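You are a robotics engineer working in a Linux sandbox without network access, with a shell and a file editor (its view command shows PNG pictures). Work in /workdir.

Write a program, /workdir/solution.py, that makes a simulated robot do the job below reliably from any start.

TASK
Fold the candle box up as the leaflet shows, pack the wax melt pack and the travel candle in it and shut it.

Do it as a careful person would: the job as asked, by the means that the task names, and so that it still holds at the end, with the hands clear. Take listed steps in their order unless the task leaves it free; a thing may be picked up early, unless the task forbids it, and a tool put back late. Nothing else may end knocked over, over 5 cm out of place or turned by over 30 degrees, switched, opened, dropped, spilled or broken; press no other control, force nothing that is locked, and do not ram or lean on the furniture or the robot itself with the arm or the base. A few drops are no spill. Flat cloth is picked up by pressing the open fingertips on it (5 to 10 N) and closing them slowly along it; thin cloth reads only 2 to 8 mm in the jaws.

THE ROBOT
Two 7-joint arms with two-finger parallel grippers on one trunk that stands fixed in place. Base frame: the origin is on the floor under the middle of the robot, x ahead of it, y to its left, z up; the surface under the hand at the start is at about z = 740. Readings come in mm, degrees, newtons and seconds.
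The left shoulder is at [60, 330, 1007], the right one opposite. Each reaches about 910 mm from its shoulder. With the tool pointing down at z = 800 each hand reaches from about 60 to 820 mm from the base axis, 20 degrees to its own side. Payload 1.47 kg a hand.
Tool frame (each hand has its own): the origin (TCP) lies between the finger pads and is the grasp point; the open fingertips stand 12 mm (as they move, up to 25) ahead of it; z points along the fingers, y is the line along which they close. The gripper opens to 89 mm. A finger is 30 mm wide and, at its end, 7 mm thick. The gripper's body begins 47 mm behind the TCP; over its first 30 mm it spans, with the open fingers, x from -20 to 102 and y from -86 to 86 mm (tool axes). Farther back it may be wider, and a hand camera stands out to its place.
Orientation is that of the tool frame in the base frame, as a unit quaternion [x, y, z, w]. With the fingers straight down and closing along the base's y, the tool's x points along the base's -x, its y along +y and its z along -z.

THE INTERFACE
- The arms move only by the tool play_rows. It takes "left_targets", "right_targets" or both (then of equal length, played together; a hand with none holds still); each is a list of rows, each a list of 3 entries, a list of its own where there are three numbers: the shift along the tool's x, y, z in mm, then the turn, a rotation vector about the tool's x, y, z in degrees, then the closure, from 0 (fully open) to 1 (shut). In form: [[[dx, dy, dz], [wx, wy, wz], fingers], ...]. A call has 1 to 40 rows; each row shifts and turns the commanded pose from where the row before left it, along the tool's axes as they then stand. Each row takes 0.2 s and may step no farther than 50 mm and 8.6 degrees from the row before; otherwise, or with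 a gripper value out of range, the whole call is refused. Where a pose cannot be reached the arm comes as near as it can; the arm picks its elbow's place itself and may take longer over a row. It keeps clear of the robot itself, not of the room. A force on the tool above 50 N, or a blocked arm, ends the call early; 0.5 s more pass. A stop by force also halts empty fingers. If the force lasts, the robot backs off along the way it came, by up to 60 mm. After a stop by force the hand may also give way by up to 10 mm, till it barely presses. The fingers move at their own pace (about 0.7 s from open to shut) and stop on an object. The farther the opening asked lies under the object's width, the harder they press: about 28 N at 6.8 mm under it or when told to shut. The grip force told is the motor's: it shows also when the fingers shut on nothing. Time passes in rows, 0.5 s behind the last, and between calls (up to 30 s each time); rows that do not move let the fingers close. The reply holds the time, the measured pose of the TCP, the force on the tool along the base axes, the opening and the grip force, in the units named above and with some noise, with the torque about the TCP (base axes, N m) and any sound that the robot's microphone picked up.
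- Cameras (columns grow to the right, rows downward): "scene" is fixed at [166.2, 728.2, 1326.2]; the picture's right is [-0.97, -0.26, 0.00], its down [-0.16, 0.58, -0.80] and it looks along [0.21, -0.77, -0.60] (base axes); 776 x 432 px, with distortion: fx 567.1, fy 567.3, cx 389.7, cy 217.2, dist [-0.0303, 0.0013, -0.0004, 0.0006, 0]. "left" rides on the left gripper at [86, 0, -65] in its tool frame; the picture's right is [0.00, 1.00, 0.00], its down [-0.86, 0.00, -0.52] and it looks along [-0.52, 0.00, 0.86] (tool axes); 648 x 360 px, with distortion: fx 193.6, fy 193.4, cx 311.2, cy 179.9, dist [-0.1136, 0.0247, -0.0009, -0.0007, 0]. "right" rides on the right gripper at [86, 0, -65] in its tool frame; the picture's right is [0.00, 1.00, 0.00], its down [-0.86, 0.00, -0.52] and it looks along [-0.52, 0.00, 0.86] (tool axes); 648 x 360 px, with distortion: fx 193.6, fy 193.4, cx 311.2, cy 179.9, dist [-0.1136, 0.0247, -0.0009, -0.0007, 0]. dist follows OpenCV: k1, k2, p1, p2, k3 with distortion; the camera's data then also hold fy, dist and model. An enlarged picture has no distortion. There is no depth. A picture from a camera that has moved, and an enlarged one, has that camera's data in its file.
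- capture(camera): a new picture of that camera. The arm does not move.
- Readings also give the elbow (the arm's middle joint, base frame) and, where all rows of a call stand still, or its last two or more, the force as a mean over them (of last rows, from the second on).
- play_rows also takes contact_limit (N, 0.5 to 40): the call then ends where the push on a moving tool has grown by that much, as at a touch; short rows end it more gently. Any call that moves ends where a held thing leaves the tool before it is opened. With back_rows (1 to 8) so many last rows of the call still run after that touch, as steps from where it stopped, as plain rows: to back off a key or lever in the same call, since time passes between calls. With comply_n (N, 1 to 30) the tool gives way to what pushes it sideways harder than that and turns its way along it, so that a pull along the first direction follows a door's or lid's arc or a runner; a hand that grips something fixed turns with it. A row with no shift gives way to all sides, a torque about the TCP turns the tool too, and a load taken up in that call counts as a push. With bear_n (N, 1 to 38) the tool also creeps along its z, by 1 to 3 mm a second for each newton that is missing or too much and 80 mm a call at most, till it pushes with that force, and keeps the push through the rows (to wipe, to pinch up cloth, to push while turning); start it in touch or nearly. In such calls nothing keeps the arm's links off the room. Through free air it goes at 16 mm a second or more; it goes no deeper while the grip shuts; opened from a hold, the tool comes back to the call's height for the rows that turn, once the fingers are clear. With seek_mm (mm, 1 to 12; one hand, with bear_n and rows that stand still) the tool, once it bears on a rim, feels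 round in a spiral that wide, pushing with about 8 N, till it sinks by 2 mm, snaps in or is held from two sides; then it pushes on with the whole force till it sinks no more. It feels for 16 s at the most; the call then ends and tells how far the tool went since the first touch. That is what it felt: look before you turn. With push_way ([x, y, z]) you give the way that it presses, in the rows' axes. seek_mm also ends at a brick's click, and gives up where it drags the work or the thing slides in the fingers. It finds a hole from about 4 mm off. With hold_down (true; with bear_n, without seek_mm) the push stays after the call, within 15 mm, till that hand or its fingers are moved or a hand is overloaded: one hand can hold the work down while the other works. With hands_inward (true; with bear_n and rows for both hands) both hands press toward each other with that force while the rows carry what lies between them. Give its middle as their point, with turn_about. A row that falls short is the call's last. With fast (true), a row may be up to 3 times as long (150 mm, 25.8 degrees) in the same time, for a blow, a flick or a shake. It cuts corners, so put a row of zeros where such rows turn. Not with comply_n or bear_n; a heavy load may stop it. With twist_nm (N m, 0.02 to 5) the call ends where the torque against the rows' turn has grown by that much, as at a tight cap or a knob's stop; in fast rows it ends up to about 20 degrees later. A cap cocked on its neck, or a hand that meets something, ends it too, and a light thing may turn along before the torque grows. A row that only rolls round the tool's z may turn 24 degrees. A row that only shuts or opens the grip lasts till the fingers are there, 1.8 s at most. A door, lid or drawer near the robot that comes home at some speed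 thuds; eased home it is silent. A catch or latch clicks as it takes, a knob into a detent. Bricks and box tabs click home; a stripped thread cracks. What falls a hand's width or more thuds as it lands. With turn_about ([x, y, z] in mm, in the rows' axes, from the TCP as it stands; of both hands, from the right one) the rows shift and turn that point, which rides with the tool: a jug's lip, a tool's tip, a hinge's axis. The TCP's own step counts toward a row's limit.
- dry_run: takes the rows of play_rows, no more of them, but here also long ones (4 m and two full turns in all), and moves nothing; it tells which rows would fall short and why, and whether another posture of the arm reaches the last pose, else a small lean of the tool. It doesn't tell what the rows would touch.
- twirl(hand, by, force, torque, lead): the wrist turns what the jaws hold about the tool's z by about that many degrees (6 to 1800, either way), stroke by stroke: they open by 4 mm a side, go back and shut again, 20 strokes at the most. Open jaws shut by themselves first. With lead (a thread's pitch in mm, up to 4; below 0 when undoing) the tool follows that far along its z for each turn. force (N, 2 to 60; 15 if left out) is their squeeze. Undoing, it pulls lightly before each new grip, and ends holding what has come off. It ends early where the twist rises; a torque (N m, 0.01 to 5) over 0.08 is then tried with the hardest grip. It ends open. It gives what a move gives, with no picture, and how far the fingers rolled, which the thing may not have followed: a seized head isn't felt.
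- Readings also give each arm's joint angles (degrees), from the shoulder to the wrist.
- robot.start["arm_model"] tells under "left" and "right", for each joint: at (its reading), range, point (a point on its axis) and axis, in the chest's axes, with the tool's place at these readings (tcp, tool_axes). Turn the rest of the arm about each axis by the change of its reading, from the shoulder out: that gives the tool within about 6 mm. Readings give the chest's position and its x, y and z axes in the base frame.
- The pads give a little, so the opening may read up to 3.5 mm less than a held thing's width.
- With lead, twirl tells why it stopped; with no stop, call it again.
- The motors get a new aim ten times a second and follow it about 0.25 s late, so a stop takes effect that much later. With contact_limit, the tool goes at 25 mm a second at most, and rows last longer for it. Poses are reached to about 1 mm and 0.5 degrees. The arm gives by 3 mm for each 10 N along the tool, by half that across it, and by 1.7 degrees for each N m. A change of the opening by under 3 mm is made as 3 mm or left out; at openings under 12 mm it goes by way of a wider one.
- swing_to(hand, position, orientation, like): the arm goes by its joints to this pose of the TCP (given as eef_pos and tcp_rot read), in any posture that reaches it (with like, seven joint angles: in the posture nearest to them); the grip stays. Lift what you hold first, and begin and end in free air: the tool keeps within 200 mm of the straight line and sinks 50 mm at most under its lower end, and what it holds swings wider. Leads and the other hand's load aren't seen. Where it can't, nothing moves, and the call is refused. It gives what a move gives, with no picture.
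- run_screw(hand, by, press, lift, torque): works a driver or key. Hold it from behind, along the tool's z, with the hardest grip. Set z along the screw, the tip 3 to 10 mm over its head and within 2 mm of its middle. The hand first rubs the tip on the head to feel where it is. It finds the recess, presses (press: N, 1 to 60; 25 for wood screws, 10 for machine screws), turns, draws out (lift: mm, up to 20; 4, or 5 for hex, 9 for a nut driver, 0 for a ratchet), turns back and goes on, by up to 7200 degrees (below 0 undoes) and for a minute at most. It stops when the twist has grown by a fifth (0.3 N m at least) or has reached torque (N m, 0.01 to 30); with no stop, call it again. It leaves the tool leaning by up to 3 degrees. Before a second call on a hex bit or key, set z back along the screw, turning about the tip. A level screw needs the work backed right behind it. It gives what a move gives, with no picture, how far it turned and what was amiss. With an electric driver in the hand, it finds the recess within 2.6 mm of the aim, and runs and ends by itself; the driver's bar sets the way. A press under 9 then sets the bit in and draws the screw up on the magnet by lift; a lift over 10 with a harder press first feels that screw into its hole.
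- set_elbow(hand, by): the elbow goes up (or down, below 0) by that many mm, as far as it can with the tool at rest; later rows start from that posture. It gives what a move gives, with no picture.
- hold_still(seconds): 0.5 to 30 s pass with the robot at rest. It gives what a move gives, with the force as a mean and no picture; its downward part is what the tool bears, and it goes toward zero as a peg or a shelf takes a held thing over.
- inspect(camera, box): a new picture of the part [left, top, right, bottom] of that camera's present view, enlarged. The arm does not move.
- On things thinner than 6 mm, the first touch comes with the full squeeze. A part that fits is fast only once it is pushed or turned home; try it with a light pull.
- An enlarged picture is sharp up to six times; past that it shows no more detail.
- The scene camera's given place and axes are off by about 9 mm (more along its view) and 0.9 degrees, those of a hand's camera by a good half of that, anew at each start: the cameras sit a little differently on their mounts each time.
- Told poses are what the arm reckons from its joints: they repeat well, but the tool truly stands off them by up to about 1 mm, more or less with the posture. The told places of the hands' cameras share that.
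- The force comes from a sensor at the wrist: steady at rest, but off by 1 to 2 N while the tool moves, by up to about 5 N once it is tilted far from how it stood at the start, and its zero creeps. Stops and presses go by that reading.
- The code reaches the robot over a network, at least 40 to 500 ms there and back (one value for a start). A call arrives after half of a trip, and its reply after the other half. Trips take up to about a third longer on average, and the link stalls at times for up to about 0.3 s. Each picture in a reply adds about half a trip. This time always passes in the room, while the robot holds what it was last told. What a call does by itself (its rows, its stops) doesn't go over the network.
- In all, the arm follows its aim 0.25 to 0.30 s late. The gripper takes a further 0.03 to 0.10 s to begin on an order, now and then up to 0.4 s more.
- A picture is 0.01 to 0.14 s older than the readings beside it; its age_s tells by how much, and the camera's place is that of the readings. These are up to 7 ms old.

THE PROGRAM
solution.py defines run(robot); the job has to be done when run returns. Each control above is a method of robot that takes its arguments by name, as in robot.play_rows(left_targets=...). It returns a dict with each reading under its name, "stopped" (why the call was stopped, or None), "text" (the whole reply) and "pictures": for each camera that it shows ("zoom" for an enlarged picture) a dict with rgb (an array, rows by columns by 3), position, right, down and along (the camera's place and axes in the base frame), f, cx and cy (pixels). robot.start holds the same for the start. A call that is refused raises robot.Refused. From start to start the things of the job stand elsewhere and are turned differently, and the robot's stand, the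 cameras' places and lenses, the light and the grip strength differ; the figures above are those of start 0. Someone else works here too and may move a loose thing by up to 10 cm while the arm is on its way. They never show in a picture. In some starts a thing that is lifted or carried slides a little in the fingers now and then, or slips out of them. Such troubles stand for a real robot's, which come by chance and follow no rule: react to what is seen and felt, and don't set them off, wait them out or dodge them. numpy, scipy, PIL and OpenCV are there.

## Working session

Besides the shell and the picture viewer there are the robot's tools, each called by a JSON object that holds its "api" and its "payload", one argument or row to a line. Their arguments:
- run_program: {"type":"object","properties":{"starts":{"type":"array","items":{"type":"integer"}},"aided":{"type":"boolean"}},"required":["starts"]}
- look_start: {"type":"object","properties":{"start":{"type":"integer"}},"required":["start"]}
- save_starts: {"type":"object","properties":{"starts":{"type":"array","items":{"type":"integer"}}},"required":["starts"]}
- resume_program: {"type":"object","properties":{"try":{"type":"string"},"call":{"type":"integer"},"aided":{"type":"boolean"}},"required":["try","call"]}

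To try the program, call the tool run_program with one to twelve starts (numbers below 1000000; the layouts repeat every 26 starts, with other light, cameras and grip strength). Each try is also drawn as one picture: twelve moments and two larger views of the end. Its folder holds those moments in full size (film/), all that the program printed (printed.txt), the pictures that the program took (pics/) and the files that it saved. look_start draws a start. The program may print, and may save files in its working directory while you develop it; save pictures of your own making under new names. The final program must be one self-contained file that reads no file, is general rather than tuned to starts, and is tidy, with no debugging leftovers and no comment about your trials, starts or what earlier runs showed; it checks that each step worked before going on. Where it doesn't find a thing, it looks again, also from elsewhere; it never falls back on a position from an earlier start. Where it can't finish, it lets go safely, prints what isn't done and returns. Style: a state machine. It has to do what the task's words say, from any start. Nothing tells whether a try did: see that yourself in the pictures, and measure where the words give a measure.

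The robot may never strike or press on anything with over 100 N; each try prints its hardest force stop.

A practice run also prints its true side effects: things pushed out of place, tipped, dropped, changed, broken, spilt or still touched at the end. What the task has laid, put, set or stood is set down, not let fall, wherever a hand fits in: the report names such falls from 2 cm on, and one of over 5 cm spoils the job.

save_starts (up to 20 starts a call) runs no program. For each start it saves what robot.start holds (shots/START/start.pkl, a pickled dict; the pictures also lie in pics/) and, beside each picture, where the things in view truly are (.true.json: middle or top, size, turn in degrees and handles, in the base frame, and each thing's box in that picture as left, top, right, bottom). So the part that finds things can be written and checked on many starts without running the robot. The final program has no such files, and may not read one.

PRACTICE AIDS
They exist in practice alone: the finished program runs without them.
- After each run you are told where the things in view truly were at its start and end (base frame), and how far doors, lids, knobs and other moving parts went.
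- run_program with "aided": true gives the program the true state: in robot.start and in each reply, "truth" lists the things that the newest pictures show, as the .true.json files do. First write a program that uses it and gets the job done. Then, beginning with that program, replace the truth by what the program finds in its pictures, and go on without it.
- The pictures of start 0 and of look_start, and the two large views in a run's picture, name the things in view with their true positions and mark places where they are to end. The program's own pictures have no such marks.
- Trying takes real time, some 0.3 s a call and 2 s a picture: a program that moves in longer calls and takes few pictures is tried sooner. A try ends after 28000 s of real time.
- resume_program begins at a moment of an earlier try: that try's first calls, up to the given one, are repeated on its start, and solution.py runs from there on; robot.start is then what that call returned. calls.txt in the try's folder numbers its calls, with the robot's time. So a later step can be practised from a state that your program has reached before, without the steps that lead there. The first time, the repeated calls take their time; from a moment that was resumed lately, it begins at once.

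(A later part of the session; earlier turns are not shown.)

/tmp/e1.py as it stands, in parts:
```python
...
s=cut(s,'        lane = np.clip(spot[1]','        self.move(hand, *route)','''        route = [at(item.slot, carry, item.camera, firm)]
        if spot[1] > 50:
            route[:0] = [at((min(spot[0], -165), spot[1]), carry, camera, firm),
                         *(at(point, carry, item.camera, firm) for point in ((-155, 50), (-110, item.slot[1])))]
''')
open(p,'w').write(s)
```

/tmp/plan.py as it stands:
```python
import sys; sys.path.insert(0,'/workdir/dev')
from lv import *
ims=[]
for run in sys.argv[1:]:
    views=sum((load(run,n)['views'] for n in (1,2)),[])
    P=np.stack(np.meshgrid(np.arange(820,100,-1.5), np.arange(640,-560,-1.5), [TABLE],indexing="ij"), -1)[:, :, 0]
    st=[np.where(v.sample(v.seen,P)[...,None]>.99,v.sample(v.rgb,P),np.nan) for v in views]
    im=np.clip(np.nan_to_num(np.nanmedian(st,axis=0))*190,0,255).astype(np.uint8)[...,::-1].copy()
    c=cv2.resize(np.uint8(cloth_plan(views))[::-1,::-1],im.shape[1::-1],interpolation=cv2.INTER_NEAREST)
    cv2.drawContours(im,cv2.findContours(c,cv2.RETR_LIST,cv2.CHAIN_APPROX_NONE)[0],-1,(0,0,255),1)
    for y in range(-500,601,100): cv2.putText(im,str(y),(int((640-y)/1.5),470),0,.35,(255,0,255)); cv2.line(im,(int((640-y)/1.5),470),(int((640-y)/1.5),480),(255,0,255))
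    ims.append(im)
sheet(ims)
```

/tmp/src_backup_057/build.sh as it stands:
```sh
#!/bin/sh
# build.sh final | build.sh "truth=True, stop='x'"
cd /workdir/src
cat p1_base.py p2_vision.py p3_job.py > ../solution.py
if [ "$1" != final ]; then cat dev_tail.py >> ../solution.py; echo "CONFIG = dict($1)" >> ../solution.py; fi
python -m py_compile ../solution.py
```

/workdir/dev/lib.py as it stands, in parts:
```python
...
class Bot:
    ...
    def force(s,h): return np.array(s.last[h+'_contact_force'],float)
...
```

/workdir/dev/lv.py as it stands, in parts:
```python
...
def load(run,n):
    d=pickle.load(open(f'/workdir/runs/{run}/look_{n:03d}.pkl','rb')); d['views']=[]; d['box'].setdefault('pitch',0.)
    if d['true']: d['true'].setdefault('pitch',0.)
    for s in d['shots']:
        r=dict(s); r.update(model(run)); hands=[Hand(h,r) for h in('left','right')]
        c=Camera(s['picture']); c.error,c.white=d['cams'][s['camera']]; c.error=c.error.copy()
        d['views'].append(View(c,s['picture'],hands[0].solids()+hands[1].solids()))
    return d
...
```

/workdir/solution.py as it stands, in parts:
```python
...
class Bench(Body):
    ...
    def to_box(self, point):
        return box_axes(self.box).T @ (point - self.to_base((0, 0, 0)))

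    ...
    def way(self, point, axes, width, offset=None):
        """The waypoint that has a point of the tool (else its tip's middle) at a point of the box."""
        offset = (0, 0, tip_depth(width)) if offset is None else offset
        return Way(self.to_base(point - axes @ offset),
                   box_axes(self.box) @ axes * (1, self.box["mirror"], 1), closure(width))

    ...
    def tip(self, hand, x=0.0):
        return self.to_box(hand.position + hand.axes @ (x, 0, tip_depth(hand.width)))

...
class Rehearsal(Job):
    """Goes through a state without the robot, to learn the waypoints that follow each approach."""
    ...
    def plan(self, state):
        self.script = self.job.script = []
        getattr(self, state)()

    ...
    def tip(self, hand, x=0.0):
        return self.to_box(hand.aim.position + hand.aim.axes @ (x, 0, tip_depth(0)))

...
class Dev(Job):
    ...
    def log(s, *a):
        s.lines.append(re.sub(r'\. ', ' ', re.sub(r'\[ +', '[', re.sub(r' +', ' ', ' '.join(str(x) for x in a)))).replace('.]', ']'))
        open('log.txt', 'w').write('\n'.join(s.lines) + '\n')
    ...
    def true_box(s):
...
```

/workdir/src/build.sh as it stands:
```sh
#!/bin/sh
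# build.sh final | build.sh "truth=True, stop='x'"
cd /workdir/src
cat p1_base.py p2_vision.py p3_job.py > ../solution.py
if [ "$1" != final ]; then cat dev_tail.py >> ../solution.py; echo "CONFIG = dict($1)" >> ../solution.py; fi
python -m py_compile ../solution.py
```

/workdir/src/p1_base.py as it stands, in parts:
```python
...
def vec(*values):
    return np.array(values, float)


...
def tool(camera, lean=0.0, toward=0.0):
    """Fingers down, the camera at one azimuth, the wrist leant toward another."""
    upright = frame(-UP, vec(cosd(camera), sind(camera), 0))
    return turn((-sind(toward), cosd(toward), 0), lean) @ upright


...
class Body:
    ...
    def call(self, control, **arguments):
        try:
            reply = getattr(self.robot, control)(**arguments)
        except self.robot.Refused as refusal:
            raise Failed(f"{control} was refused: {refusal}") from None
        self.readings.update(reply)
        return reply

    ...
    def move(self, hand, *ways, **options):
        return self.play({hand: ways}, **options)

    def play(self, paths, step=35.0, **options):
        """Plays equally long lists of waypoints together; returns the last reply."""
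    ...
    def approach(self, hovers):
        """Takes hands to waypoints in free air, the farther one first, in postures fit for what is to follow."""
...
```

View /tmp/sheet.png

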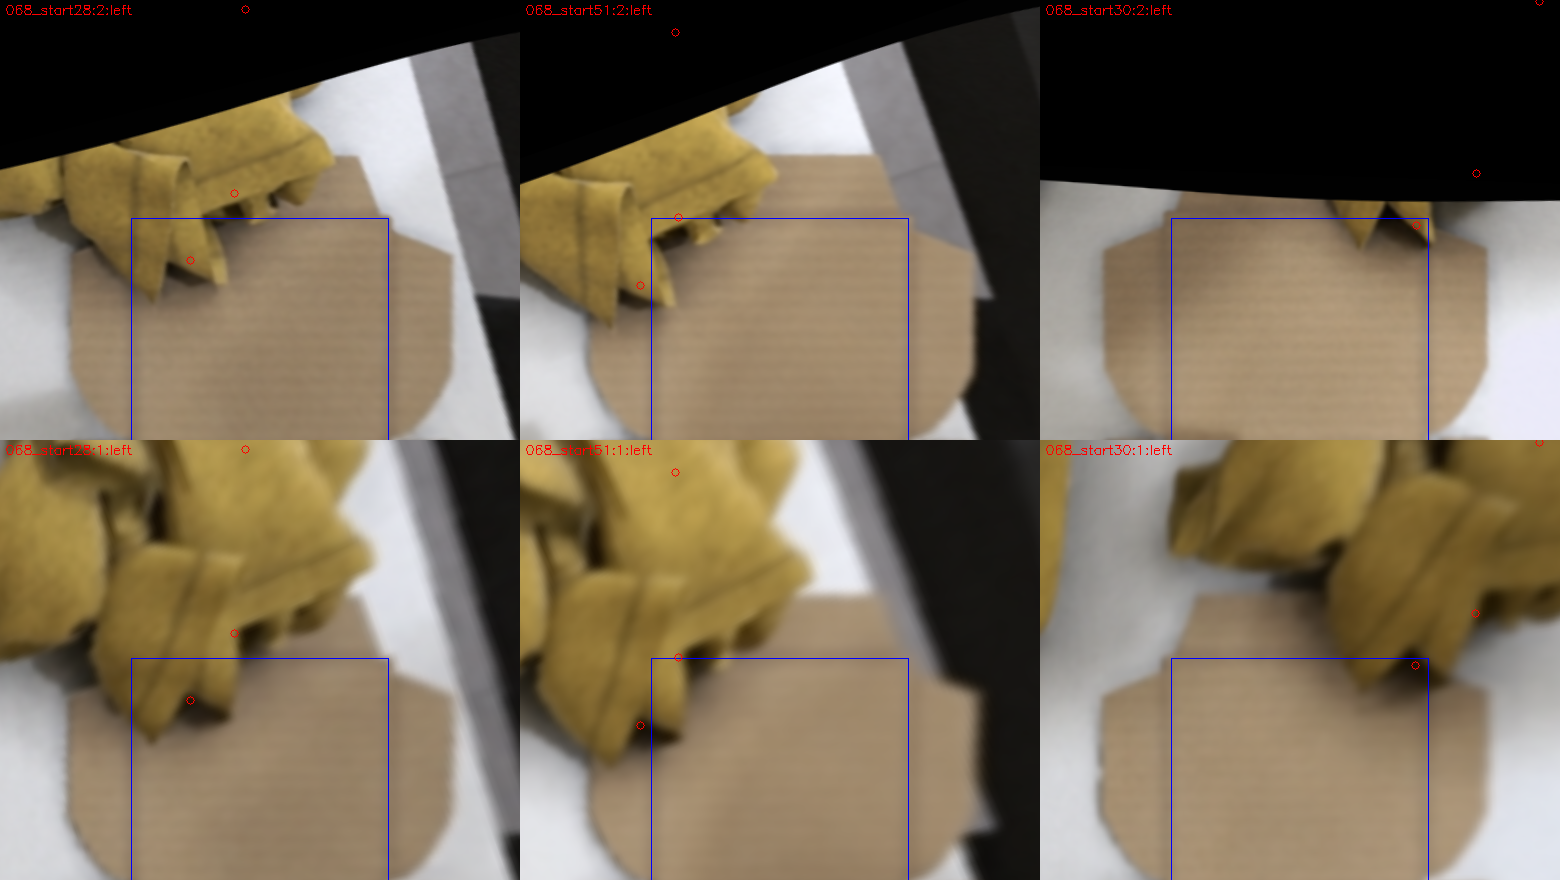

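```bash
cd /workdir
cat > dev/exp_peel2.py <<'E'

import json
def start_number(s):
    p = s.robot.start['pictures']; key = np.concatenate([np.array(p[c]['rgb']).mean((0, 1)) for c in ('left', 'right', 'scene')])
    m = json.load(open('/workdir/dev/startkeys.json')); return int(min(m, key=lambda n: np.abs(m[n] - key).sum()))
def corners(s, tag=''):
    t, b = s.truth.get('yellow t-shirt'), s.true_box()
    if t and b:
        keep = s.box; s.box = b
        s.log('    c', tag, *[s.to_box(vec(*c)).round().astype(int) for c in t['own_corners'][1:3]], 'K', s.tip(s.left).round().astype(int), 'F', s.tip(s.right).round().astype(int)); s.box = keep
def snap(s, name):
    for h in s.hands:
        r = s.call('capture', camera=h.name); cv2.imwrite(f'x_{name}_{h.name}.png', np.array(r['pictures'][h.name]['rgb']).astype(np.uint8)[..., ::-1])
def peel(s):
    n = start_number(s); v = (n // 26 - 2) % 4; s.log('START', n, 'variant', v); t0 = time.time()
    left, right = s.hands; x, y, _ = s.to_box(s.snag); s.script = []; s.fresh = {}
    px, py = (np.clip(x, -50, 50), min(y, 210)) if v == 0 else (np.clip(x, -35, 35), y - 25)
    def over_cloth(x, y, height, width): return s.way((x, y, height), tool(90, 20, 90), width)
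    def over_lid(height, back=0): return s.way((px, py - 32 - back, height), tool(180, 35, -90), 0)
    s.approach({left: over_cloth(x, y, 120, 60), right: over_lid(110, 70)})
    s.log('snag', x, y); corners(s)
    s.move(left, over_cloth(x, y, 45, 60)); s.move(left, over_cloth(x, y, 5, 60), contact_limit=6, step=4)
    height = s.tip(left)[2]
    s.move(left, *(over_cloth(x, y, height - sink, width) for sink, width in enumerate(np.linspace(48, 0, 4))))
    z = height + 14
    s.play({left: [over_cloth(x, y, height + 4, 0), over_cloth(px, py, z, 0)], right: [over_lid(40, 50), over_lid(14, 25)]}, step=12); corners(s, 'lifted')
    s.move(right, over_lid(9)); most = 0
    while z < 150 and time.time() - t0 < 2400:
        f = -left.force[2]; most = max(most, f)
        if f > 38 or right.force[2] > 44 or left.width < .8: break
        z += 14 if f < 2 else 8 if f < 20 else 5
        s.move(left, over_cloth(px, py, z, 0), step=8); corners(s, round(z))
    snap(s, 'up'); s.log('MOST', most)
    s.play({left: [over_cloth(x, y, height + 8, 0)], right: [over_lid(60, 60)]}, step=20); corners(s, 'down')
    return 'done'
Dev.crease_near_side = peel
Rehearsal.plan = lambda s, state: None
E
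sh src/build.sh "truth=False, tries=1"; cat dev/exp_peel2.py >> solution.py; python -m py_compile solution.py; grep -n "def play" -A62 src/p1_base.py | head -150
```

```text
341:    def play(self, paths, step=35.0, **options):
342-        """Plays equally long lists of waypoints together; returns the last reply."""
343-        hands, legs = list(paths), list(zip(*paths.values()))
344-        for _ in range(12):
345-            rows, last = [], [hand.aim for hand in hands]
346-            for leg in legs:
347-                count = max(steps_needed(a, b, step) for a, b in zip(last, leg))
348-                rows += zip(*(divide(a, b, count) for a, b in zip(last, leg)))
349-                last = leg
350-            reply = self.play_rows(hands, rows[:40], options)
351-            stop, done = reply["stopped"], 40
352-            if stop and "left the tool" in stop:
353-                row = re.search(r"row (\d+)", stop)
354-                done = int(row.group(1)) - 1 if row else 0
355-            elif stop and "as was asked" in stop:
356-                return reply
357-            elif stop:
358-                raise Failed(stop)
359-            legs = rows[done:]
360-            if not legs:
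361-                return reply
362-        raise Failed("the move was interrupted again and again")
363-
364:    def play_rows(self, hands, rows, options):
365-        targets = {}
366-        for hand, ways in zip(hands, zip(*rows)):
367-            targets[hand.name + "_targets"] = [
368-                [(a.axes.T @ (b.position - a.position)).tolist(),
369-                 rotation_between(a.axes, b.axes).tolist(), b.closure]
370-                for a, b in zip((hand.aim, *ways), ways)]
371-        reply = self.call("play_rows", **targets, **options)
372-        misses = re.findall(r"short by ([\d.]+) mm and ([\d.]+) degrees", reply["text"])
373-        for hand, way in zip(hands, rows[-1]):
374-            hand.aim = way
375-            if reply["stopped"] or misses:
376-                hand.aim_where_it_is()
377-            elif "bear_n" in options:
378-                hand.aim = way._replace(position=hand.position)
379-        if any(float(mm) > 4 or float(degrees) > 4 for mm, degrees in misses):
380-            raise Failed("a pose was out of reach")
381-        return reply
382-
383-    def bear(self, hand, force, direction, seconds=2.0, stay=False, shift=(0, 0, 0)):
384-        """Pushes along a direction of the base frame; with stay, till the hand is next moved."""
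385-        if force > 15 and -hand.force @ direction < 4:
386-            self.bear(hand, 8, direction, 1.0, stay)
387-        way = hand.aim.axes.T @ unit(direction)
388-        keep = {"hold_down": True} if stay else {}
389-        return self.move(hand, *[hand.shifted(shift)] * round(seconds / 0.2), step=3, bear_n=force,
390-                         push_way=way.tolist(), **keep)
391-
392-    def rise(self, height, *hands):
393-        """Lifts hands straight up into free air, where aim and pose agree again."""
394-        self.play({hand: [hand.shifted(UP * max(0, TABLE + height - hand.aim.position[2]))] * 2
395-                   for hand in hands})
396-        for hand in hands:
397-            if (np.linalg.norm(hand.position - hand.aim.position) > 1.5
398-                    or np.linalg.norm(rotation_between(hand.axes, hand.aim.axes)) > 1):
399-                hand.aim_where_it_is()
400-
401-    def approach(self, hovers):
402-        """Takes hands to waypoints in free air, the farther one first, in postures fit for what is to follow."""
403-        ahead = self.moments_ahead(hovers)
404-        waiting = sorted(hovers, key=lambda hand: hovers[hand].position[0])
405-        while waiting:
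406-            hand = waiting.pop()
407-            courses = self.best_courses(hand, ahead, bool(waiting))
408-            for other in waiting:
409-                self.give_way(other, courses[0].transit)
410-            self.take_course(hand, hovers[hand], courses)
411-
412-    def other(self, hand):
413-        return self.right if hand is self.left else self.left
414-
415-    def moments_ahead(self, hovers):
416-        """What the script expects from this approach on."""
417-        while self.script and not self.script[0].approaching:
418-            self.script.pop(0)
419-        self.script = self.script[1:]
420-        return [Moment({hand.name: hovers.get(hand, hand.aim) for hand in self.hands}, ()), *self.script]
421-
422-    def courses_ahead(self, hand, other, ahead, may_swing):
423-        """A hand's courses up to its next approach, past the other hand's gripper."""
424-        ahead = list(takewhile(lambda moment: hand.name not in moment.approaching, ahead))
425-        gripper = np.array([gripper_balls(*moment.ways[other.name][:2]) for moment in ahead])
426-        return [course._replace(cost=course.cost + crowding(course.limbs, gripper))
```

{"api": "run_program", "payload": {
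  "starts": [54,56,77,80,82,103],
  "aided": true
}}

```text
start 54: the program ran to its end; ended at 70 s after 37 calls; force stops 1, the hardest at 57 N; side effects: none; picture: runs/070_start54/film.png
truly, at the start (base frame, mm): candle box middle [404.0, 38.0, 742.0], turned 15.0 degrees; wax melt pack middle [552.0, -231.0, 752.0], turned 91.0 degrees; candle box inside top [404.0, 40.0, 743.0], turned 15.0 degrees; travel candle middle [553.0, 74.0, 754.0], turned -53.0 degrees; candle box right lid wing middle [437.0, 218.0, 743.0], turned to -0.0 degrees (shut 90.0, open 0.0); candle box right back ear middle [468.0, 141.0, 742.0], turned to -0.0 degrees (shut 90.0, open 0.0); candle box lid middle [362.0, 195.0, 743.0], turned to 0.2 degrees (shut 90.0, open 0.0); yellow t-shirt middle [390.0, 336.0, 768.0], its own corners (two of the hem, then the upper outer ends) [[327.0, 354.0, 742.0], [356.0, 267.0, 741.0], [386.0, 240.0, 741.0], [346.0, 418.0, 741.0]], the middle of its top edge [490.0, 315.0, 742.0], 21% lying open; candle box back wall middle [382.0, 119.0, 742.0], turned to 0.4 degrees (shut 90.0, open 0.0); candle box lid flap middle [343.0, 266.0, 744.0], turned to -0.0 degrees (shut 90.0, open 0.0); candle box right side middle [490.0, 61.0, 742.0], turned to -0.0 degrees (shut 90.0, open 0.0); candle box left lid wing middle [285.0, 177.0, 743.0], turned to -0.0 degrees (shut 90.0, open 0.0); candle box left back ear middle [297.0, 96.0, 742.0], turned to -0.0 degrees (shut 90.0, open 0.0); candle box inner wall middle [438.0, -87.0, 742.0], turned to 0.0 degrees (shut 90.0, open 0.0); towel middle [419.0, -361.0, 759.0], its own corners [[326.0, -364.0, 741.0], [409.0, -405.0, 741.0], [543.0, -382.0, 741.0], [490.0, -356.0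, 772.0]], 20% lying open; candle box wall top middle [432.0, -65.0, 742.0], turned to 0.0 degrees (shut 90.0, open 0.0)
truly, at the end (base frame, mm): candle box middle [432.0, 64.0, 771.0], turned 28.0 degrees; wax melt pack middle [552.0, -231.0, 752.0], turned 91.0 degrees; candle box inside top [431.0, 66.0, 772.0], turned 28.0 degrees; travel candle middle [553.0, 74.0, 754.0], turned -53.0 degrees; candle box lid middle [361.0, 200.0, 747.0], turned to -17.0 degrees (shut 90.0, open 0.0); candle box back wall middle [397.0, 131.0, 746.0], turned to 41.7 degrees (shut 90.0, open 0.0); candle box right lid wing middle [430.0, 239.0, 747.0], turned to 1.6 degrees (shut 90.0, open 0.0); candle box right back ear middle [476.0, 172.0, 749.0], turned to 44.2 degrees (shut 90.0, open 0.0); candle box right side middle [511.0, 105.0, 771.0], turned to 0.1 degrees (shut 90.0, open 0.0); yellow t-shirt middle [381.0, 310.0, 767.0], its own corners (two of the hem, then the upper outer ends) [[344.0, 228.0, 749.0], [345.0, 241.0, 757.0], [374.0, 281.0, 750.0], [346.0, 418.0, 741.0]], the middle of its top edge [489.0, 310.0, 742.0], 23% lying open; candle box left lid wing middle [290.0, 166.0, 747.0], turned to 0.8 degrees (shut 90.0, open 0.0); candle box left back ear middle [320.0, 89.0, 751.0], turned to 49.2 degrees (shut 90.0, open 0.0); candle box lid flap middle [327.0, 265.0, 747.0], turned to 14.3 degrees (shut 90.0, open 0.0); candle box left side middle [354.0, 23.0, 771.0], turned to -0.2 degrees (shut 90.0, open 0.0); candle box front wall middle [468.0, -3.0, 806.0], turned to -13.8 degrees (shut 90.0, open 0.0); candle box right front ear middle [545.0, 39.0, 811.0], turned to 0.6 degrees (shut 90.0, open 0.0)
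truly, parts that move: candle box right lid wing turns from 90 (shut) to 0 (open) degrees: -0 at the start, -0 to 1.6 on the way, 1.6 at the end; candle box right back ear turns from 90 (shut) to 0 (open) degrees: -0 at the start, -0 to 58.2 on the way, 44.2 at the end; candle box lid turns from 90 (shut) to 0 (open) degrees: 0.2 at the start, -26.8 to 18.9 on the way, -17 at the end; candle box back wall turns from 90 (shut) to 0 (open) degrees: 0.4 at the start, -0 to 77.1 on the way, 41.7 at the end; candle box lid flap turns from 90 (shut) to 0 (open) degrees: -0 at the start, -0 to 48.8 on the way, 14.3 at the end; candle box right side turns from 90 (shut) to 0 (open) degrees: -0 at the start, -0 to 0.2 on the way, 0.1 at the end; candle box left lid wing turns from 90 (shut) to 0 (open) degrees: -0 at the start, -0 to 0.8 on the way, 0.8 at the end; candle box left back ear turns from 90 (shut) to 0 (open) degrees: -0 at the start, -0 to 62.4 on the way, 49.2 at the end
crease_near_side: stopped in row 1 (right hand): the force on the tool passed its limit at 57 N (the readings are from after the stop); the commanded pose is now the measured one.
Not done: crease near side and the steps after it.

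start 56: the program ran to its end; ended at 62 s after 34 calls; force stops 0; side effects: class tee is still touched; picture: runs/070_start56/film.png
truly, at the start (base frame, mm): candle box middle [486.0, 121.0, 742.0], turned -2.0 degrees; wax melt pack middle [605.0, -100.0, 752.0], turned 5.0 degrees; candle box inside top [486.0, 123.0, 743.0], turned -2.0 degrees; travel candle middle [623.0, 175.0, 754.0], turned -58.0 degrees; towel middle [469.0, -261.0, 759.0], its own corners [[375.0, -264.0, 741.0], [459.0, -305.0, 741.0], [593.0, -282.0, 741.0], [540.0, -256.0, 772.0]], 20% lying open; candle box inner wall middle [481.0, -8.0, 742.0], turned to 0.0 degrees (shut 90.0, open 0.0); candle box wall top middle [482.0, 14.0, 742.0], turned to 0.0 degrees (shut 90.0, open 0.0); candle box front wall middle [483.0, 37.0, 742.0], turned to 0.1 degrees (shut 90.0, open 0.0); candle box left front ear middle [394.0, 39.0, 742.0], turned to 0.0 degrees (shut 90.0, open 0.0); candle box right front ear middle [571.0, 33.0, 742.0], turned to 0.0 degrees (shut 90.0, open 0.0); candle box left back ear middle [400.0, 207.0, 742.0], turned to -0.0 degrees (shut 90.0, open 0.0); candle box left lid wing middle [412.0, 288.0, 743.0], turned to 0.0 degrees (shut 90.0, open 0.0); candle box back wall middle [488.0, 205.0, 742.0], turned to 0.4 degrees (shut 90.0, open 0.0); candle box left side middle [397.0, 124.0, 742.0], turned to -0.0 degrees (shut 90.0, open 0.0); candle box lid middle [491.0, 283.0, 743.0], turned to 0.2 degrees (shut 90.0, open 0.0); candle box lid flap middle [493.0, 357.0, 744.0], turned to -0.0 degrees (shut 90.0, open 0.0)
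truly, at the end (base frame, mm): candle box middle [489.0, 112.0, 745.0], turned -7.0 degrees; wax melt pack middle [605.0, -100.0, 752.0], turned 5.0 degrees; candle box inside top [489.0, 114.0, 746.0], turned -7.0 degrees; travel candle middle [629.0, 174.0, 754.0], turned -52.0 degrees; yellow t-shirt middle [447.0, 417.0, 762.0], its own corners (two of the hem, then the upper outer ends) [[379.0, 449.0, 742.0], [438.0, 355.0, 741.0], [495.0, 326.0, 751.0], [396.0, 518.0, 741.0]], the middle of its top edge [545.0, 407.0, 742.0], 21% lying open; candle box lid flap middle [518.0, 347.0, 742.0], turned to -0.7 degrees (shut 90.0, open 0.0); candle box left back ear middle [412.0, 205.0, 743.0], turned to 0.5 degrees (shut 90.0, open 0.0); candle box left lid wing middle [431.0, 285.0, 742.0], turned to 1.3 degrees (shut 90.0, open 0.0); candle box back wall middle [499.0, 195.0, 742.0], turned to -1.7 degrees (shut 90.0, open 0.0); candle box lid middle [509.0, 273.0, 742.0], turned to 3.0 degrees (shut 90.0, open 0.0); candle box left side middle [401.0, 123.0, 745.0], turned to 0.0 degrees (shut 90.0, open 0.0); candle box right back ear middle [587.0, 184.0, 743.0], turned to 0.4 degrees (shut 90.0, open 0.0); candle box right lid wing middle [587.0, 266.0, 742.0], turned to -0.0 degrees (shut 90.0, open 0.0); candle box right side middle [577.0, 101.0, 745.0], turned to 0.0 degrees (shut 90.0, open 0.0); candle box left front ear middle [391.0, 39.0, 747.0], turned to 0.3 degrees (shut 90.0, open 0.0); candle box front wall middle [479.0, 29.0, 747.0], turned to 0.2 degrees (shut 90.0, open 0.0)
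truly, parts that move: candle box inner wall turns from 90 (shut) to 0 (open) degrees: 0 at the start, 0 to 0 on the way, 0 at the end; candle box wall top turns from 90 (shut) to 0 (open) degrees: 0 at the start, 0 to 0 on the way, 0 at the end; candle box front wall turns from 90 (shut) to 0 (open) degrees: 0.1 at the start, 0.1 to 0.4 on the way, 0.2 at the end; candle box left front ear turns from 90 (shut) to 0 (open) degrees: 0 at the start, 0 to 0.4 on the way, 0.3 at the end; candle box right front ear turns from 90 (shut) to 0 (open) degrees: 0 at the start, 0 to 0 on the way, 0 at the end; candle box left back ear turns from 90 (shut) to 0 (open) degrees: -0 at the start, -0 to 0.5 on the way, 0.5 at the end; candle box left lid wing turns from 90 (shut) to 0 (open) degrees: 0 at the start, -1.3 to 1.3 on the way, 1.3 at the end; candle box back wall turns from 90 (shut) to 0 (open) degrees: 0.4 at the start, -1.7 to 5.9 on the way, -1.7 at the end
The box is folded, packed and shut.

start 77: the program ran to its end; ended at 55 s after 32 calls; force stops 0; side effects: class tee is still touched; picture: runs/070_start77/film.png
truly, at the start (base frame, mm): candle box middle [381.0, 40.0, 742.0], turned 19.0 degrees; wax melt pack middle [552.0, -136.0, 752.0], turned -45.0 degrees; candle box inside top [381.0, 42.0, 743.0], turned 19.0 degrees; travel candle middle [567.0, 142.0, 754.0], turned -103.0 degrees; yellow t-shirt middle [390.0, 336.0, 768.0], its own corners (two of the hem, then the upper outer ends) [[327.0, 354.0, 742.0], [356.0, 266.0, 742.0], [385.0, 240.0, 741.0], [346.0, 418.0, 741.0]], the middle of its top edge [490.0, 315.0, 742.0], 20% lying open; candle box right lid wing middle [401.0, 222.0, 743.0], turned to 0.0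 degrees (shut 90.0, open 0.0); candle box right back ear middle [437.0, 148.0, 742.0], turned to -0.0 degrees (shut 90.0, open 0.0); candle box inner wall middle [424.0, -82.0, 742.0], turned to 0.0 degrees (shut 90.0, open 0.0); candle box wall top middle [416.0, -61.0, 742.0], turned to 0.0 degrees (shut 90.0, open 0.0); candle box lid middle [328.0, 193.0, 743.0], turned to 0.2 degrees (shut 90.0, open 0.0); candle box lid flap middle [303.0, 263.0, 744.0], turned to -0.0 degrees (shut 90.0, open 0.0); candle box front wall middle [409.0, -39.0, 742.0], turned to 0.0 degrees (shut 90.0, open 0.0); candle box right front ear middle [493.0, -11.0, 742.0], turned to -0.0 degrees (shut 90.0, open 0.0); folded yellow t-shirt middle [670.0, 327.0, 771.0], turned -89.0 degrees; candle box left front ear middle [326.0, -69.0, 742.0], turned to 0.1 degrees (shut 90.0, open 0.0); candle box back wall middle [354.0, 119.0, 742.0], turned to 0.4 degrees (shut 90.0, open 0.0)
truly, at the end (base frame, mm): candle box middle [369.0, 34.0, 743.0], turned 19.0 degrees; wax melt pack middle [552.0, -136.0, 752.0], turned -45.0 degrees; candle box inside top [368.0, 36.0, 744.0], turned 19.0 degrees; travel candle middle [567.0, 142.0, 754.0], turned -103.0 degrees; yellow t-shirt middle [376.0, 320.0, 762.0], its own corners (two of the hem, then the upper outer ends) [[318.0, 241.0, 747.0], [347.0, 261.0, 741.0], [374.0, 237.0, 741.0], [342.0, 419.0, 741.0]], the middle of its top edge [486.0, 310.0, 743.0], 22% lying open; candle box right lid wing middle [390.0, 216.0, 744.0], turned to 0.1 degrees (shut 90.0, open 0.0); candle box right back ear middle [425.0, 142.0, 744.0], turned to 0.5 degrees (shut 90.0, open 0.0); candle box lid flap middle [292.0, 258.0, 746.0], turned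 to 4.9 degrees (shut 90.0, open 0.0); candle box lid middle [316.0, 188.0, 743.0], turned to 1.4 degrees (shut 90.0, open 0.0); candle box back wall middle [342.0, 114.0, 742.0], turned to -0.5 degrees (shut 90.0, open 0.0); candle box right side middle [453.0, 63.0, 744.0], turned to 0.6 degrees (shut 90.0, open 0.0); candle box left lid wing middle [241.0, 165.0, 742.0], turned to -0.0 degrees (shut 90.0, open 0.0); candle box left back ear middle [258.0, 84.0, 742.0], turned to 0.3 degrees (shut 90.0, open 0.0); candle box left side middle [285.0, 6.0, 742.0], turned to 0.1 degrees (shut 90.0, open 0.0); candle box right front ear middle [480.0, -17.0, 744.0], turned to 0.3 degrees (shut 90.0, open 0.0); candle box front wall middle [396.0, -45.0, 743.0], turned to 0.3 degrees (shut 90.0, open 0.0)
truly, parts that move: candle box right lid wing turns from 90 (shut) to 0 (open) degrees: 0 at the start, -1 to 1.7 on the way, 0.1 at the end; candle box right back ear turns from 90 (shut) to 0 (open) degrees: -0 at the start, -0 to 0.5 on the way, 0.5 at the end; candle box inner wall turns from 90 (shut) to 0 (open) degrees: 0 at the start, 0 to 0 on the way, 0 at the end; candle box wall top turns from 90 (shut) to 0 (open) degrees: 0 at the start, 0 to 0 on the way, 0 at the end; candle box lid turns from 90 (shut) to 0 (open) degrees: 0.2 at the start, -1.3 to 16.1 on the way, 1.4 at the end; candle box lid flap turns from 90 (shut) to 0 (open) degrees: -0 at the start, -0 to 14.7 on the way, 4.9 at the end; candle box front wall turns from 90 (shut) to 0 (open) degrees: 0 at the start, 0 to 0.3 on the way, 0.3 at the end; candle box right front ear turns from 90 (shut) to 0 (open) degrees: -0 at the start, -0 to 0.3 on the way, 0.3 at the end
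The box is folded, packed and shut.

start 80: the program ran to its end; ended at 61 s after 35 calls; force stops 0; side effects: class tee is still touched; picture: runs/070_start80/film.png
truly, at the start (base frame, mm): candle box middle [404.0, 38.0, 742.0], turned 15.0 degrees; wax melt pack middle [552.0, -231.0, 752.0], turned 91.0 degrees; candle box inside top [404.0, 40.0, 743.0], turned 15.0 degrees; travel candle middle [553.0, 74.0, 754.0], turned -53.0 degrees; candle box back wall middle [382.0, 119.0, 742.0], turned to 0.4 degrees (shut 90.0, open 0.0); candle box lid middle [362.0, 195.0, 743.0], turned to 0.2 degrees (shut 90.0, open 0.0); towel middle [419.0, -361.0, 759.0], its own corners [[326.0, -364.0, 741.0], [409.0, -405.0, 741.0], [543.0, -382.0, 741.0], [490.0, -356.0, 772.0]], 20% lying open; candle box left back ear middle [297.0, 96.0, 742.0], turned to -0.0 degrees (shut 90.0, open 0.0); candle box left lid wing middle [285.0, 177.0, 743.0], turned to -0.0 degrees (shut 90.0, open 0.0); candle box inner wall middle [438.0, -87.0, 742.0], turned to 0.0 degrees (shut 90.0, open 0.0); candle box right back ear middle [468.0, 141.0, 742.0], turned to -0.0 degrees (shut 90.0, open 0.0); candle box right lid wing middle [437.0, 218.0, 743.0], turned to -0.0 degrees (shut 90.0, open 0.0); candle box wall top middle [432.0, -65.0, 742.0], turned to 0.0 degrees (shut 90.0, open 0.0); candle box lid flap middle [343.0, 266.0, 744.0], turned to -0.0 degrees (shut 90.0, open 0.0); candle box left side middle [319.0, 15.0, 742.0], turned to -0.0 degrees (shut 90.0, open 0.0); candle box left front ear middle [341.0, -67.0, 742.0], turned to 0.1 degrees (shut 90.0, open 0.0)
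truly, at the end (base frame, mm): candle box middle [404.0, 27.0, 752.0], turned 18.0 degrees; wax melt pack middle [552.0, -231.0, 752.0], turned 91.0 degrees; candle box inside top [403.0, 29.0, 754.0], turned 18.0 degrees; travel candle middle [553.0, 74.0, 754.0], turned -53.0 degrees; yellow t-shirt middle [382.0, 316.0, 762.0], its own corners (two of the hem, then the upper outer ends) [[315.0, 251.0, 743.0], [380.0, 278.0, 754.0], [375.0, 240.0, 740.0], [340.0, 414.0, 741.0]], the middle of its top edge [488.0, 295.0, 744.0], 20% lying open; candle box lid flap middle [332.0, 252.0, 746.0], turned to 3.9 degrees (shut 90.0, open 0.0); candle box right lid wing middle [429.0, 208.0, 744.0], turned to -0.0 degrees (shut 90.0, open 0.0); candle box back wall middle [378.0, 107.0, 747.0], turned to -1.5 degrees (shut 90.0, open 0.0); candle box right back ear middle [463.0, 133.0, 747.0], turned to 0.6 degrees (shut 90.0, open 0.0); candle box lid middle [354.0, 182.0, 746.0], turned to 4.0 degrees (shut 90.0, open 0.0); candle box right side middle [488.0, 54.0, 751.0], turned to 0.2 degrees (shut 90.0, open 0.0); candle box left lid wing middle [279.0, 160.0, 747.0], turned to 0.1 degrees (shut 90.0, open 0.0); candle box left back ear middle [294.0, 80.0, 750.0], turned to 0.6 degrees (shut 90.0, open 0.0); candle box left side middle [319.0, 0.0, 754.0], turned to 0.2 degrees (shut 90.0, open 0.0); candle box front wall middle [429.0, -52.0, 757.0], turned to 0.5 degrees (shut 90.0, open 0.0); candle box wall top middle [436.0, -74.0, 758.0], turned to 0.0 degrees (shut 90.0, open 0.0)
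truly, parts that move: candle box back wall turns from 90 (shut) to 0 (open) degrees: 0.4 at the start, -1.5 to 1.3 on the way, -1.5 at the end; candle box lid turns from 90 (shut) to 0 (open) degrees: 0.2 at the start, -1.2 to 22.5 on the way, 4 at the end; candle box left back ear turns from 90 (shut) to 0 (open) degrees: -0 at the start, -0 to 0.6 on the way, 0.6 at the end; candle box left lid wing turns from 90 (shut) to 0 (open) degrees: -0 at the start, -0 to 0.1 on the way, 0.1 at the end; candle box inner wall turns from 90 (shut) to 0 (open) degrees: 0 at the start, 0 to 0 on the way, 0 at the end; candle box right back ear turns from 90 (shut) to 0 (open) degrees: -0 at the start, -0 to 0.6 on the way, 0.6 at the end; candle box right lid wing turns from 90 (shut) to 0 (open) degrees: -0 at the start, -0 to -0 on the way, -0 at the end; candle box wall top turns from 90 (shut) to 0 (open) degrees: 0 at the start, 0 to 0 on the way, 0 at the end
The box is folded, packed and shut.

start 82: the program ran to its end; ended at 56 s after 33 calls; force stops 1, the hardest at 50 N; side effects: none; picture: runs/070_start82/film.png
truly, at the start (base frame, mm): candle box middle [486.0, 121.0, 742.0], turned -2.0 degrees; wax melt pack middle [605.0, -100.0, 752.0], turned 5.0 degrees; candle box inside top [486.0, 123.0, 743.0], turned -2.0 degrees; travel candle middle [623.0, 175.0, 754.0], turned -58.0 degrees; candle box left lid wing middle [412.0, 288.0, 743.0], turned to 0.0 degrees (shut 90.0, open 0.0); candle box left back ear middle [400.0, 207.0, 742.0], turned to -0.0 degrees (shut 90.0, open 0.0); candle box left front ear middle [394.0, 39.0, 742.0], turned to 0.0 degrees (shut 90.0, open 0.0); candle box inner wall middle [481.0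, -8.0, 742.0], turned to 0.0 degrees (shut 90.0, open 0.0); candle box wall top middle [482.0, 14.0, 742.0], turned to 0.0 degrees (shut 90.0, open 0.0); candle box lid middle [491.0, 283.0, 743.0], turned to 0.2 degrees (shut 90.0, open 0.0); yellow t-shirt middle [440.0, 436.0, 768.0], its own corners (two of the hem, then the upper outer ends) [[377.0, 454.0, 742.0], [406.0, 367.0, 742.0], [435.0, 340.0, 741.0], [396.0, 518.0, 741.0]], the middle of its top edge [540.0, 415.0, 742.0], 20% lying open; candle box front wall middle [483.0, 37.0, 742.0], turned to 0.1 degrees (shut 90.0, open 0.0); candle box back wall middle [488.0, 205.0, 742.0], turned to 0.4 degrees (shut 90.0, open 0.0); candle box lid flap middle [493.0, 357.0, 744.0], turned to -0.0 degrees (shut 90.0, open 0.0); towel middle [469.0, -261.0, 759.0], its own corners [[375.0, -264.0, 741.0], [459.0, -305.0, 741.0], [593.0, -282.0, 741.0], [540.0, -256.0, 772.0]], 20% lying open; candle box left side middle [397.0, 124.0, 742.0], turned to -0.0 degrees (shut 90.0, open 0.0)
truly, at the end (base frame, mm): candle box middle [542.0, 117.0, 757.0], turned 13.0 degrees; wax melt pack middle [605.0, -100.0, 752.0], turned 5.0 degrees; candle box inside top [542.0, 119.0, 758.0], turned 13.0 degrees; travel candle middle [670.0, 179.0, 754.0], turned -45.0 degrees; candle box left lid wing middle [430.0, 258.0, 749.0], turned to 0.7 degrees (shut 90.0, open 0.0); candle box lid middle [508.0, 273.0, 749.0], turned to -9.8 degrees (shut 90.0, open 0.0); yellow t-shirt middle [442.0, 412.0, 767.0], its own corners (two of the hem, then the upper outer ends) [[378.0, 451.0, 742.0], [419.0, 344.0, 742.0], [436.0, 317.0, 745.0], [396.0, 518.0, 741.0]], the middle of its top edge [543.0, 405.0, 743.0], 23% lying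 open; candle box left back ear middle [439.0, 176.0, 750.0], turned to 32.9 degrees (shut 90.0, open 0.0); candle box lid flap middle [492.0, 345.0, 751.0], turned to 3.9 degrees (shut 90.0, open 0.0); candle box back wall middle [525.0, 196.0, 745.0], turned to 24.9 degrees (shut 90.0, open 0.0); candle box right lid wing middle [584.0, 292.0, 749.0], turned to 0.0 degrees (shut 90.0, open 0.0); candle box left side middle [456.0, 98.0, 758.0], turned to 1.1 degrees (shut 90.0, open 0.0); candle box right back ear middle [611.0, 215.0, 745.0], turned to 22.3 degrees (shut 90.0, open 0.0); candle box right side middle [629.0, 136.0, 758.0], turned to 0.2 degrees (shut 90.0, open 0.0); candle box left front ear middle [474.0, 17.0, 779.0], turned to -0.7 degrees (shut 90.0, open 0.0); candle box front wall middle [560.0, 38.0, 778.0], turned to -0.3 degrees (shut 90.0, open 0.0)
truly, parts that move: candle box left lid wing turns from 90 (shut) to 0 (open) degrees: 0 at the start, 0 to 0.7 on the way, 0.7 at the end; candle box left back ear turns from 90 (shut) to 0 (open) degrees: -0 at the start, -0 to 33 on the way, 32.9 at the end; candle box left front ear turns from 90 (shut) to 0 (open) degrees: 0 at the start, -0.7 to 0.4 on the way, -0.7 at the end; candle box inner wall turns from 90 (shut) to 0 (open) degrees: 0 at the start, 0 to 0 on the way, 0 at the end; candle box wall top turns from 90 (shut) to 0 (open) degrees: 0 at the start, 0 to 0 on the way, 0 at the end; candle box lid turns from 90 (shut) to 0 (open) degrees: 0.2 at the start, -9.8 to 16.3 on the way, -9.8 at the end; candle box front wall turns from 90 (shut) to 0 (open) degrees: 0.1 at the start, -0.3 to 0.5 on the way, -0.3 at the end; candle box back wall turns from 90 (shut) to 0 (open)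 degrees: 0.4 at the start, -0 to 24.9 on the way, 24.9 at the end
crease_near_side: stopped in row 1 (right hand): the force on the tool passed its limit at 50 N (the readings are from after the stop); the commanded pose is now the measured one.
Not done: crease near side and the steps after it.

start 103: the program ran to its end; ended at 59 s after 31 calls; force stops 0; side effects: class tee is still touched; picture: runs/070_start103/film.png
truly, at the start (base frame, mm): candle box middle [381.0, 40.0, 742.0], turned 19.0 degrees; wax melt pack middle [552.0, -136.0, 752.0], turned -45.0 degrees; candle box inside top [381.0, 42.0, 743.0], turned 19.0 degrees; travel candle middle [567.0, 142.0, 754.0], turned -103.0 degrees; candle box inner wall middle [424.0, -82.0, 742.0], turned to 0.0 degrees (shut 90.0, open 0.0); candle box wall top middle [416.0, -60.0, 742.0], turned to 0.0 degrees (shut 90.0, open 0.0); candle box front wall middle [409.0, -39.0, 742.0], turned to 0.0 degrees (shut 90.0, open 0.0); candle box right front ear middle [493.0, -11.0, 742.0], turned to -0.0 degrees (shut 90.0, open 0.0); towel middle [419.0, -361.0, 759.0], its own corners [[326.0, -364.0, 741.0], [409.0, -405.0, 741.0], [543.0, -382.0, 741.0], [490.0, -356.0, 772.0]], 20% lying open; candle box left front ear middle [326.0, -69.0, 742.0], turned to 0.1 degrees (shut 90.0, open 0.0); yellow t-shirt middle [390.0, 336.0, 768.0], its own corners (two of the hem, then the upper outer ends) [[327.0, 354.0, 742.0], [356.0, 266.0, 742.0], [385.0, 240.0, 741.0], [346.0, 418.0, 741.0]], the middle of its top edge [490.0, 315.0, 742.0], 20% lying open; box leaflet middle [739.0, -49.0, 873.0], turned -86.0 degrees; candle box right lid wing middle [401.0, 222.0, 743.0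], turned to 0.0 degrees (shut 90.0, open 0.0); candle box lid middle [328.0, 193.0, 743.0], turned to 0.2 degrees (shut 90.0, open 0.0); candle box right back ear middle [437.0, 148.0, 742.0], turned to -0.0 degrees (shut 90.0, open 0.0); candle box right side middle [465.0, 69.0, 742.0], turned to -0.0 degrees (shut 90.0, open 0.0)
truly, at the end (base frame, mm): candle box middle [339.0, 9.0, 742.0], turned 13.0 degrees; wax melt pack middle [552.0, -136.0, 752.0], turned -45.0 degrees; candle box inside top [338.0, 11.0, 743.0], turned 13.0 degrees; travel candle middle [567.0, 142.0, 754.0], turned -103.0 degrees; yellow t-shirt middle [367.0, 308.0, 759.0], its own corners (two of the hem, then the upper outer ends) [[304.0, 234.0, 764.0], [341.0, 236.0, 744.0], [366.0, 207.0, 741.0], [321.0, 401.0, 741.0]], the middle of its top edge [484.0, 297.0, 745.0], 23% lying open; candle box right back ear middle [406.0, 109.0, 742.0], turned to 0.1 degrees (shut 90.0, open 0.0); candle box lid flap middle [286.0, 239.0, 747.0], turned to 1.1 degrees (shut 90.0, open 0.0); candle box right lid wing middle [379.0, 187.0, 744.0], turned to -0.9 degrees (shut 90.0, open 0.0); candle box back wall middle [320.0, 91.0, 742.0], turned to 0.9 degrees (shut 90.0, open 0.0); candle box lid middle [303.0, 167.0, 744.0], turned to 1.0 degrees (shut 90.0, open 0.0); candle box right side middle [425.0, 29.0, 742.0], turned to 0.9 degrees (shut 90.0, open 0.0); candle box left lid wing middle [225.0, 152.0, 744.0], turned to -0.0 degrees (shut 90.0, open 0.0); candle box left back ear middle [234.0, 70.0, 742.0], turned to 0.0 degrees (shut 90.0, open 0.0); candle box right front ear middle [444.0, -54.0, 742.0], turned to 0.4 degrees (shut 90.0, open 0.0); candle box left side middle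 [252.0, -11.0, 742.0], turned to 0.0 degrees (shut 90.0, open 0.0); candle box front wall middle [357.0, -73.0, 742.0], turned to 0.3 degrees (shut 90.0, open 0.0)
truly, parts that move: candle box inner wall turns from 90 (shut) to 0 (open) degrees: 0 at the start, 0 to 0 on the way, 0 at the end; candle box wall top turns from 90 (shut) to 0 (open) degrees: 0 at the start, 0 to 0 on the way, 0 at the end; candle box front wall turns from 90 (shut) to 0 (open) degrees: 0 at the start, 0 to 0.4 on the way, 0.3 at the end; candle box right front ear turns from 90 (shut) to 0 (open) degrees: -0 at the start, -0 to 0.4 on the way, 0.4 at the end; candle box left front ear turns from 90 (shut) to 0 (open) degrees: 0.1 at the start, 0.1 to 0.1 on the way, 0.1 at the end; candle box right lid wing turns from 90 (shut) to 0 (open) degrees: 0 at the start, -1.7 to 0.2 on the way, -0.9 at the end; candle box lid turns from 90 (shut) to 0 (open) degrees: 0.2 at the start, -0.6 to 13.1 on the way, 1 at the end; candle box right back ear turns from 90 (shut) to 0 (open) degrees: -0 at the start, -0 to 0.1 on the way, 0.1 at the end
The box is folded, packed and shut.
```

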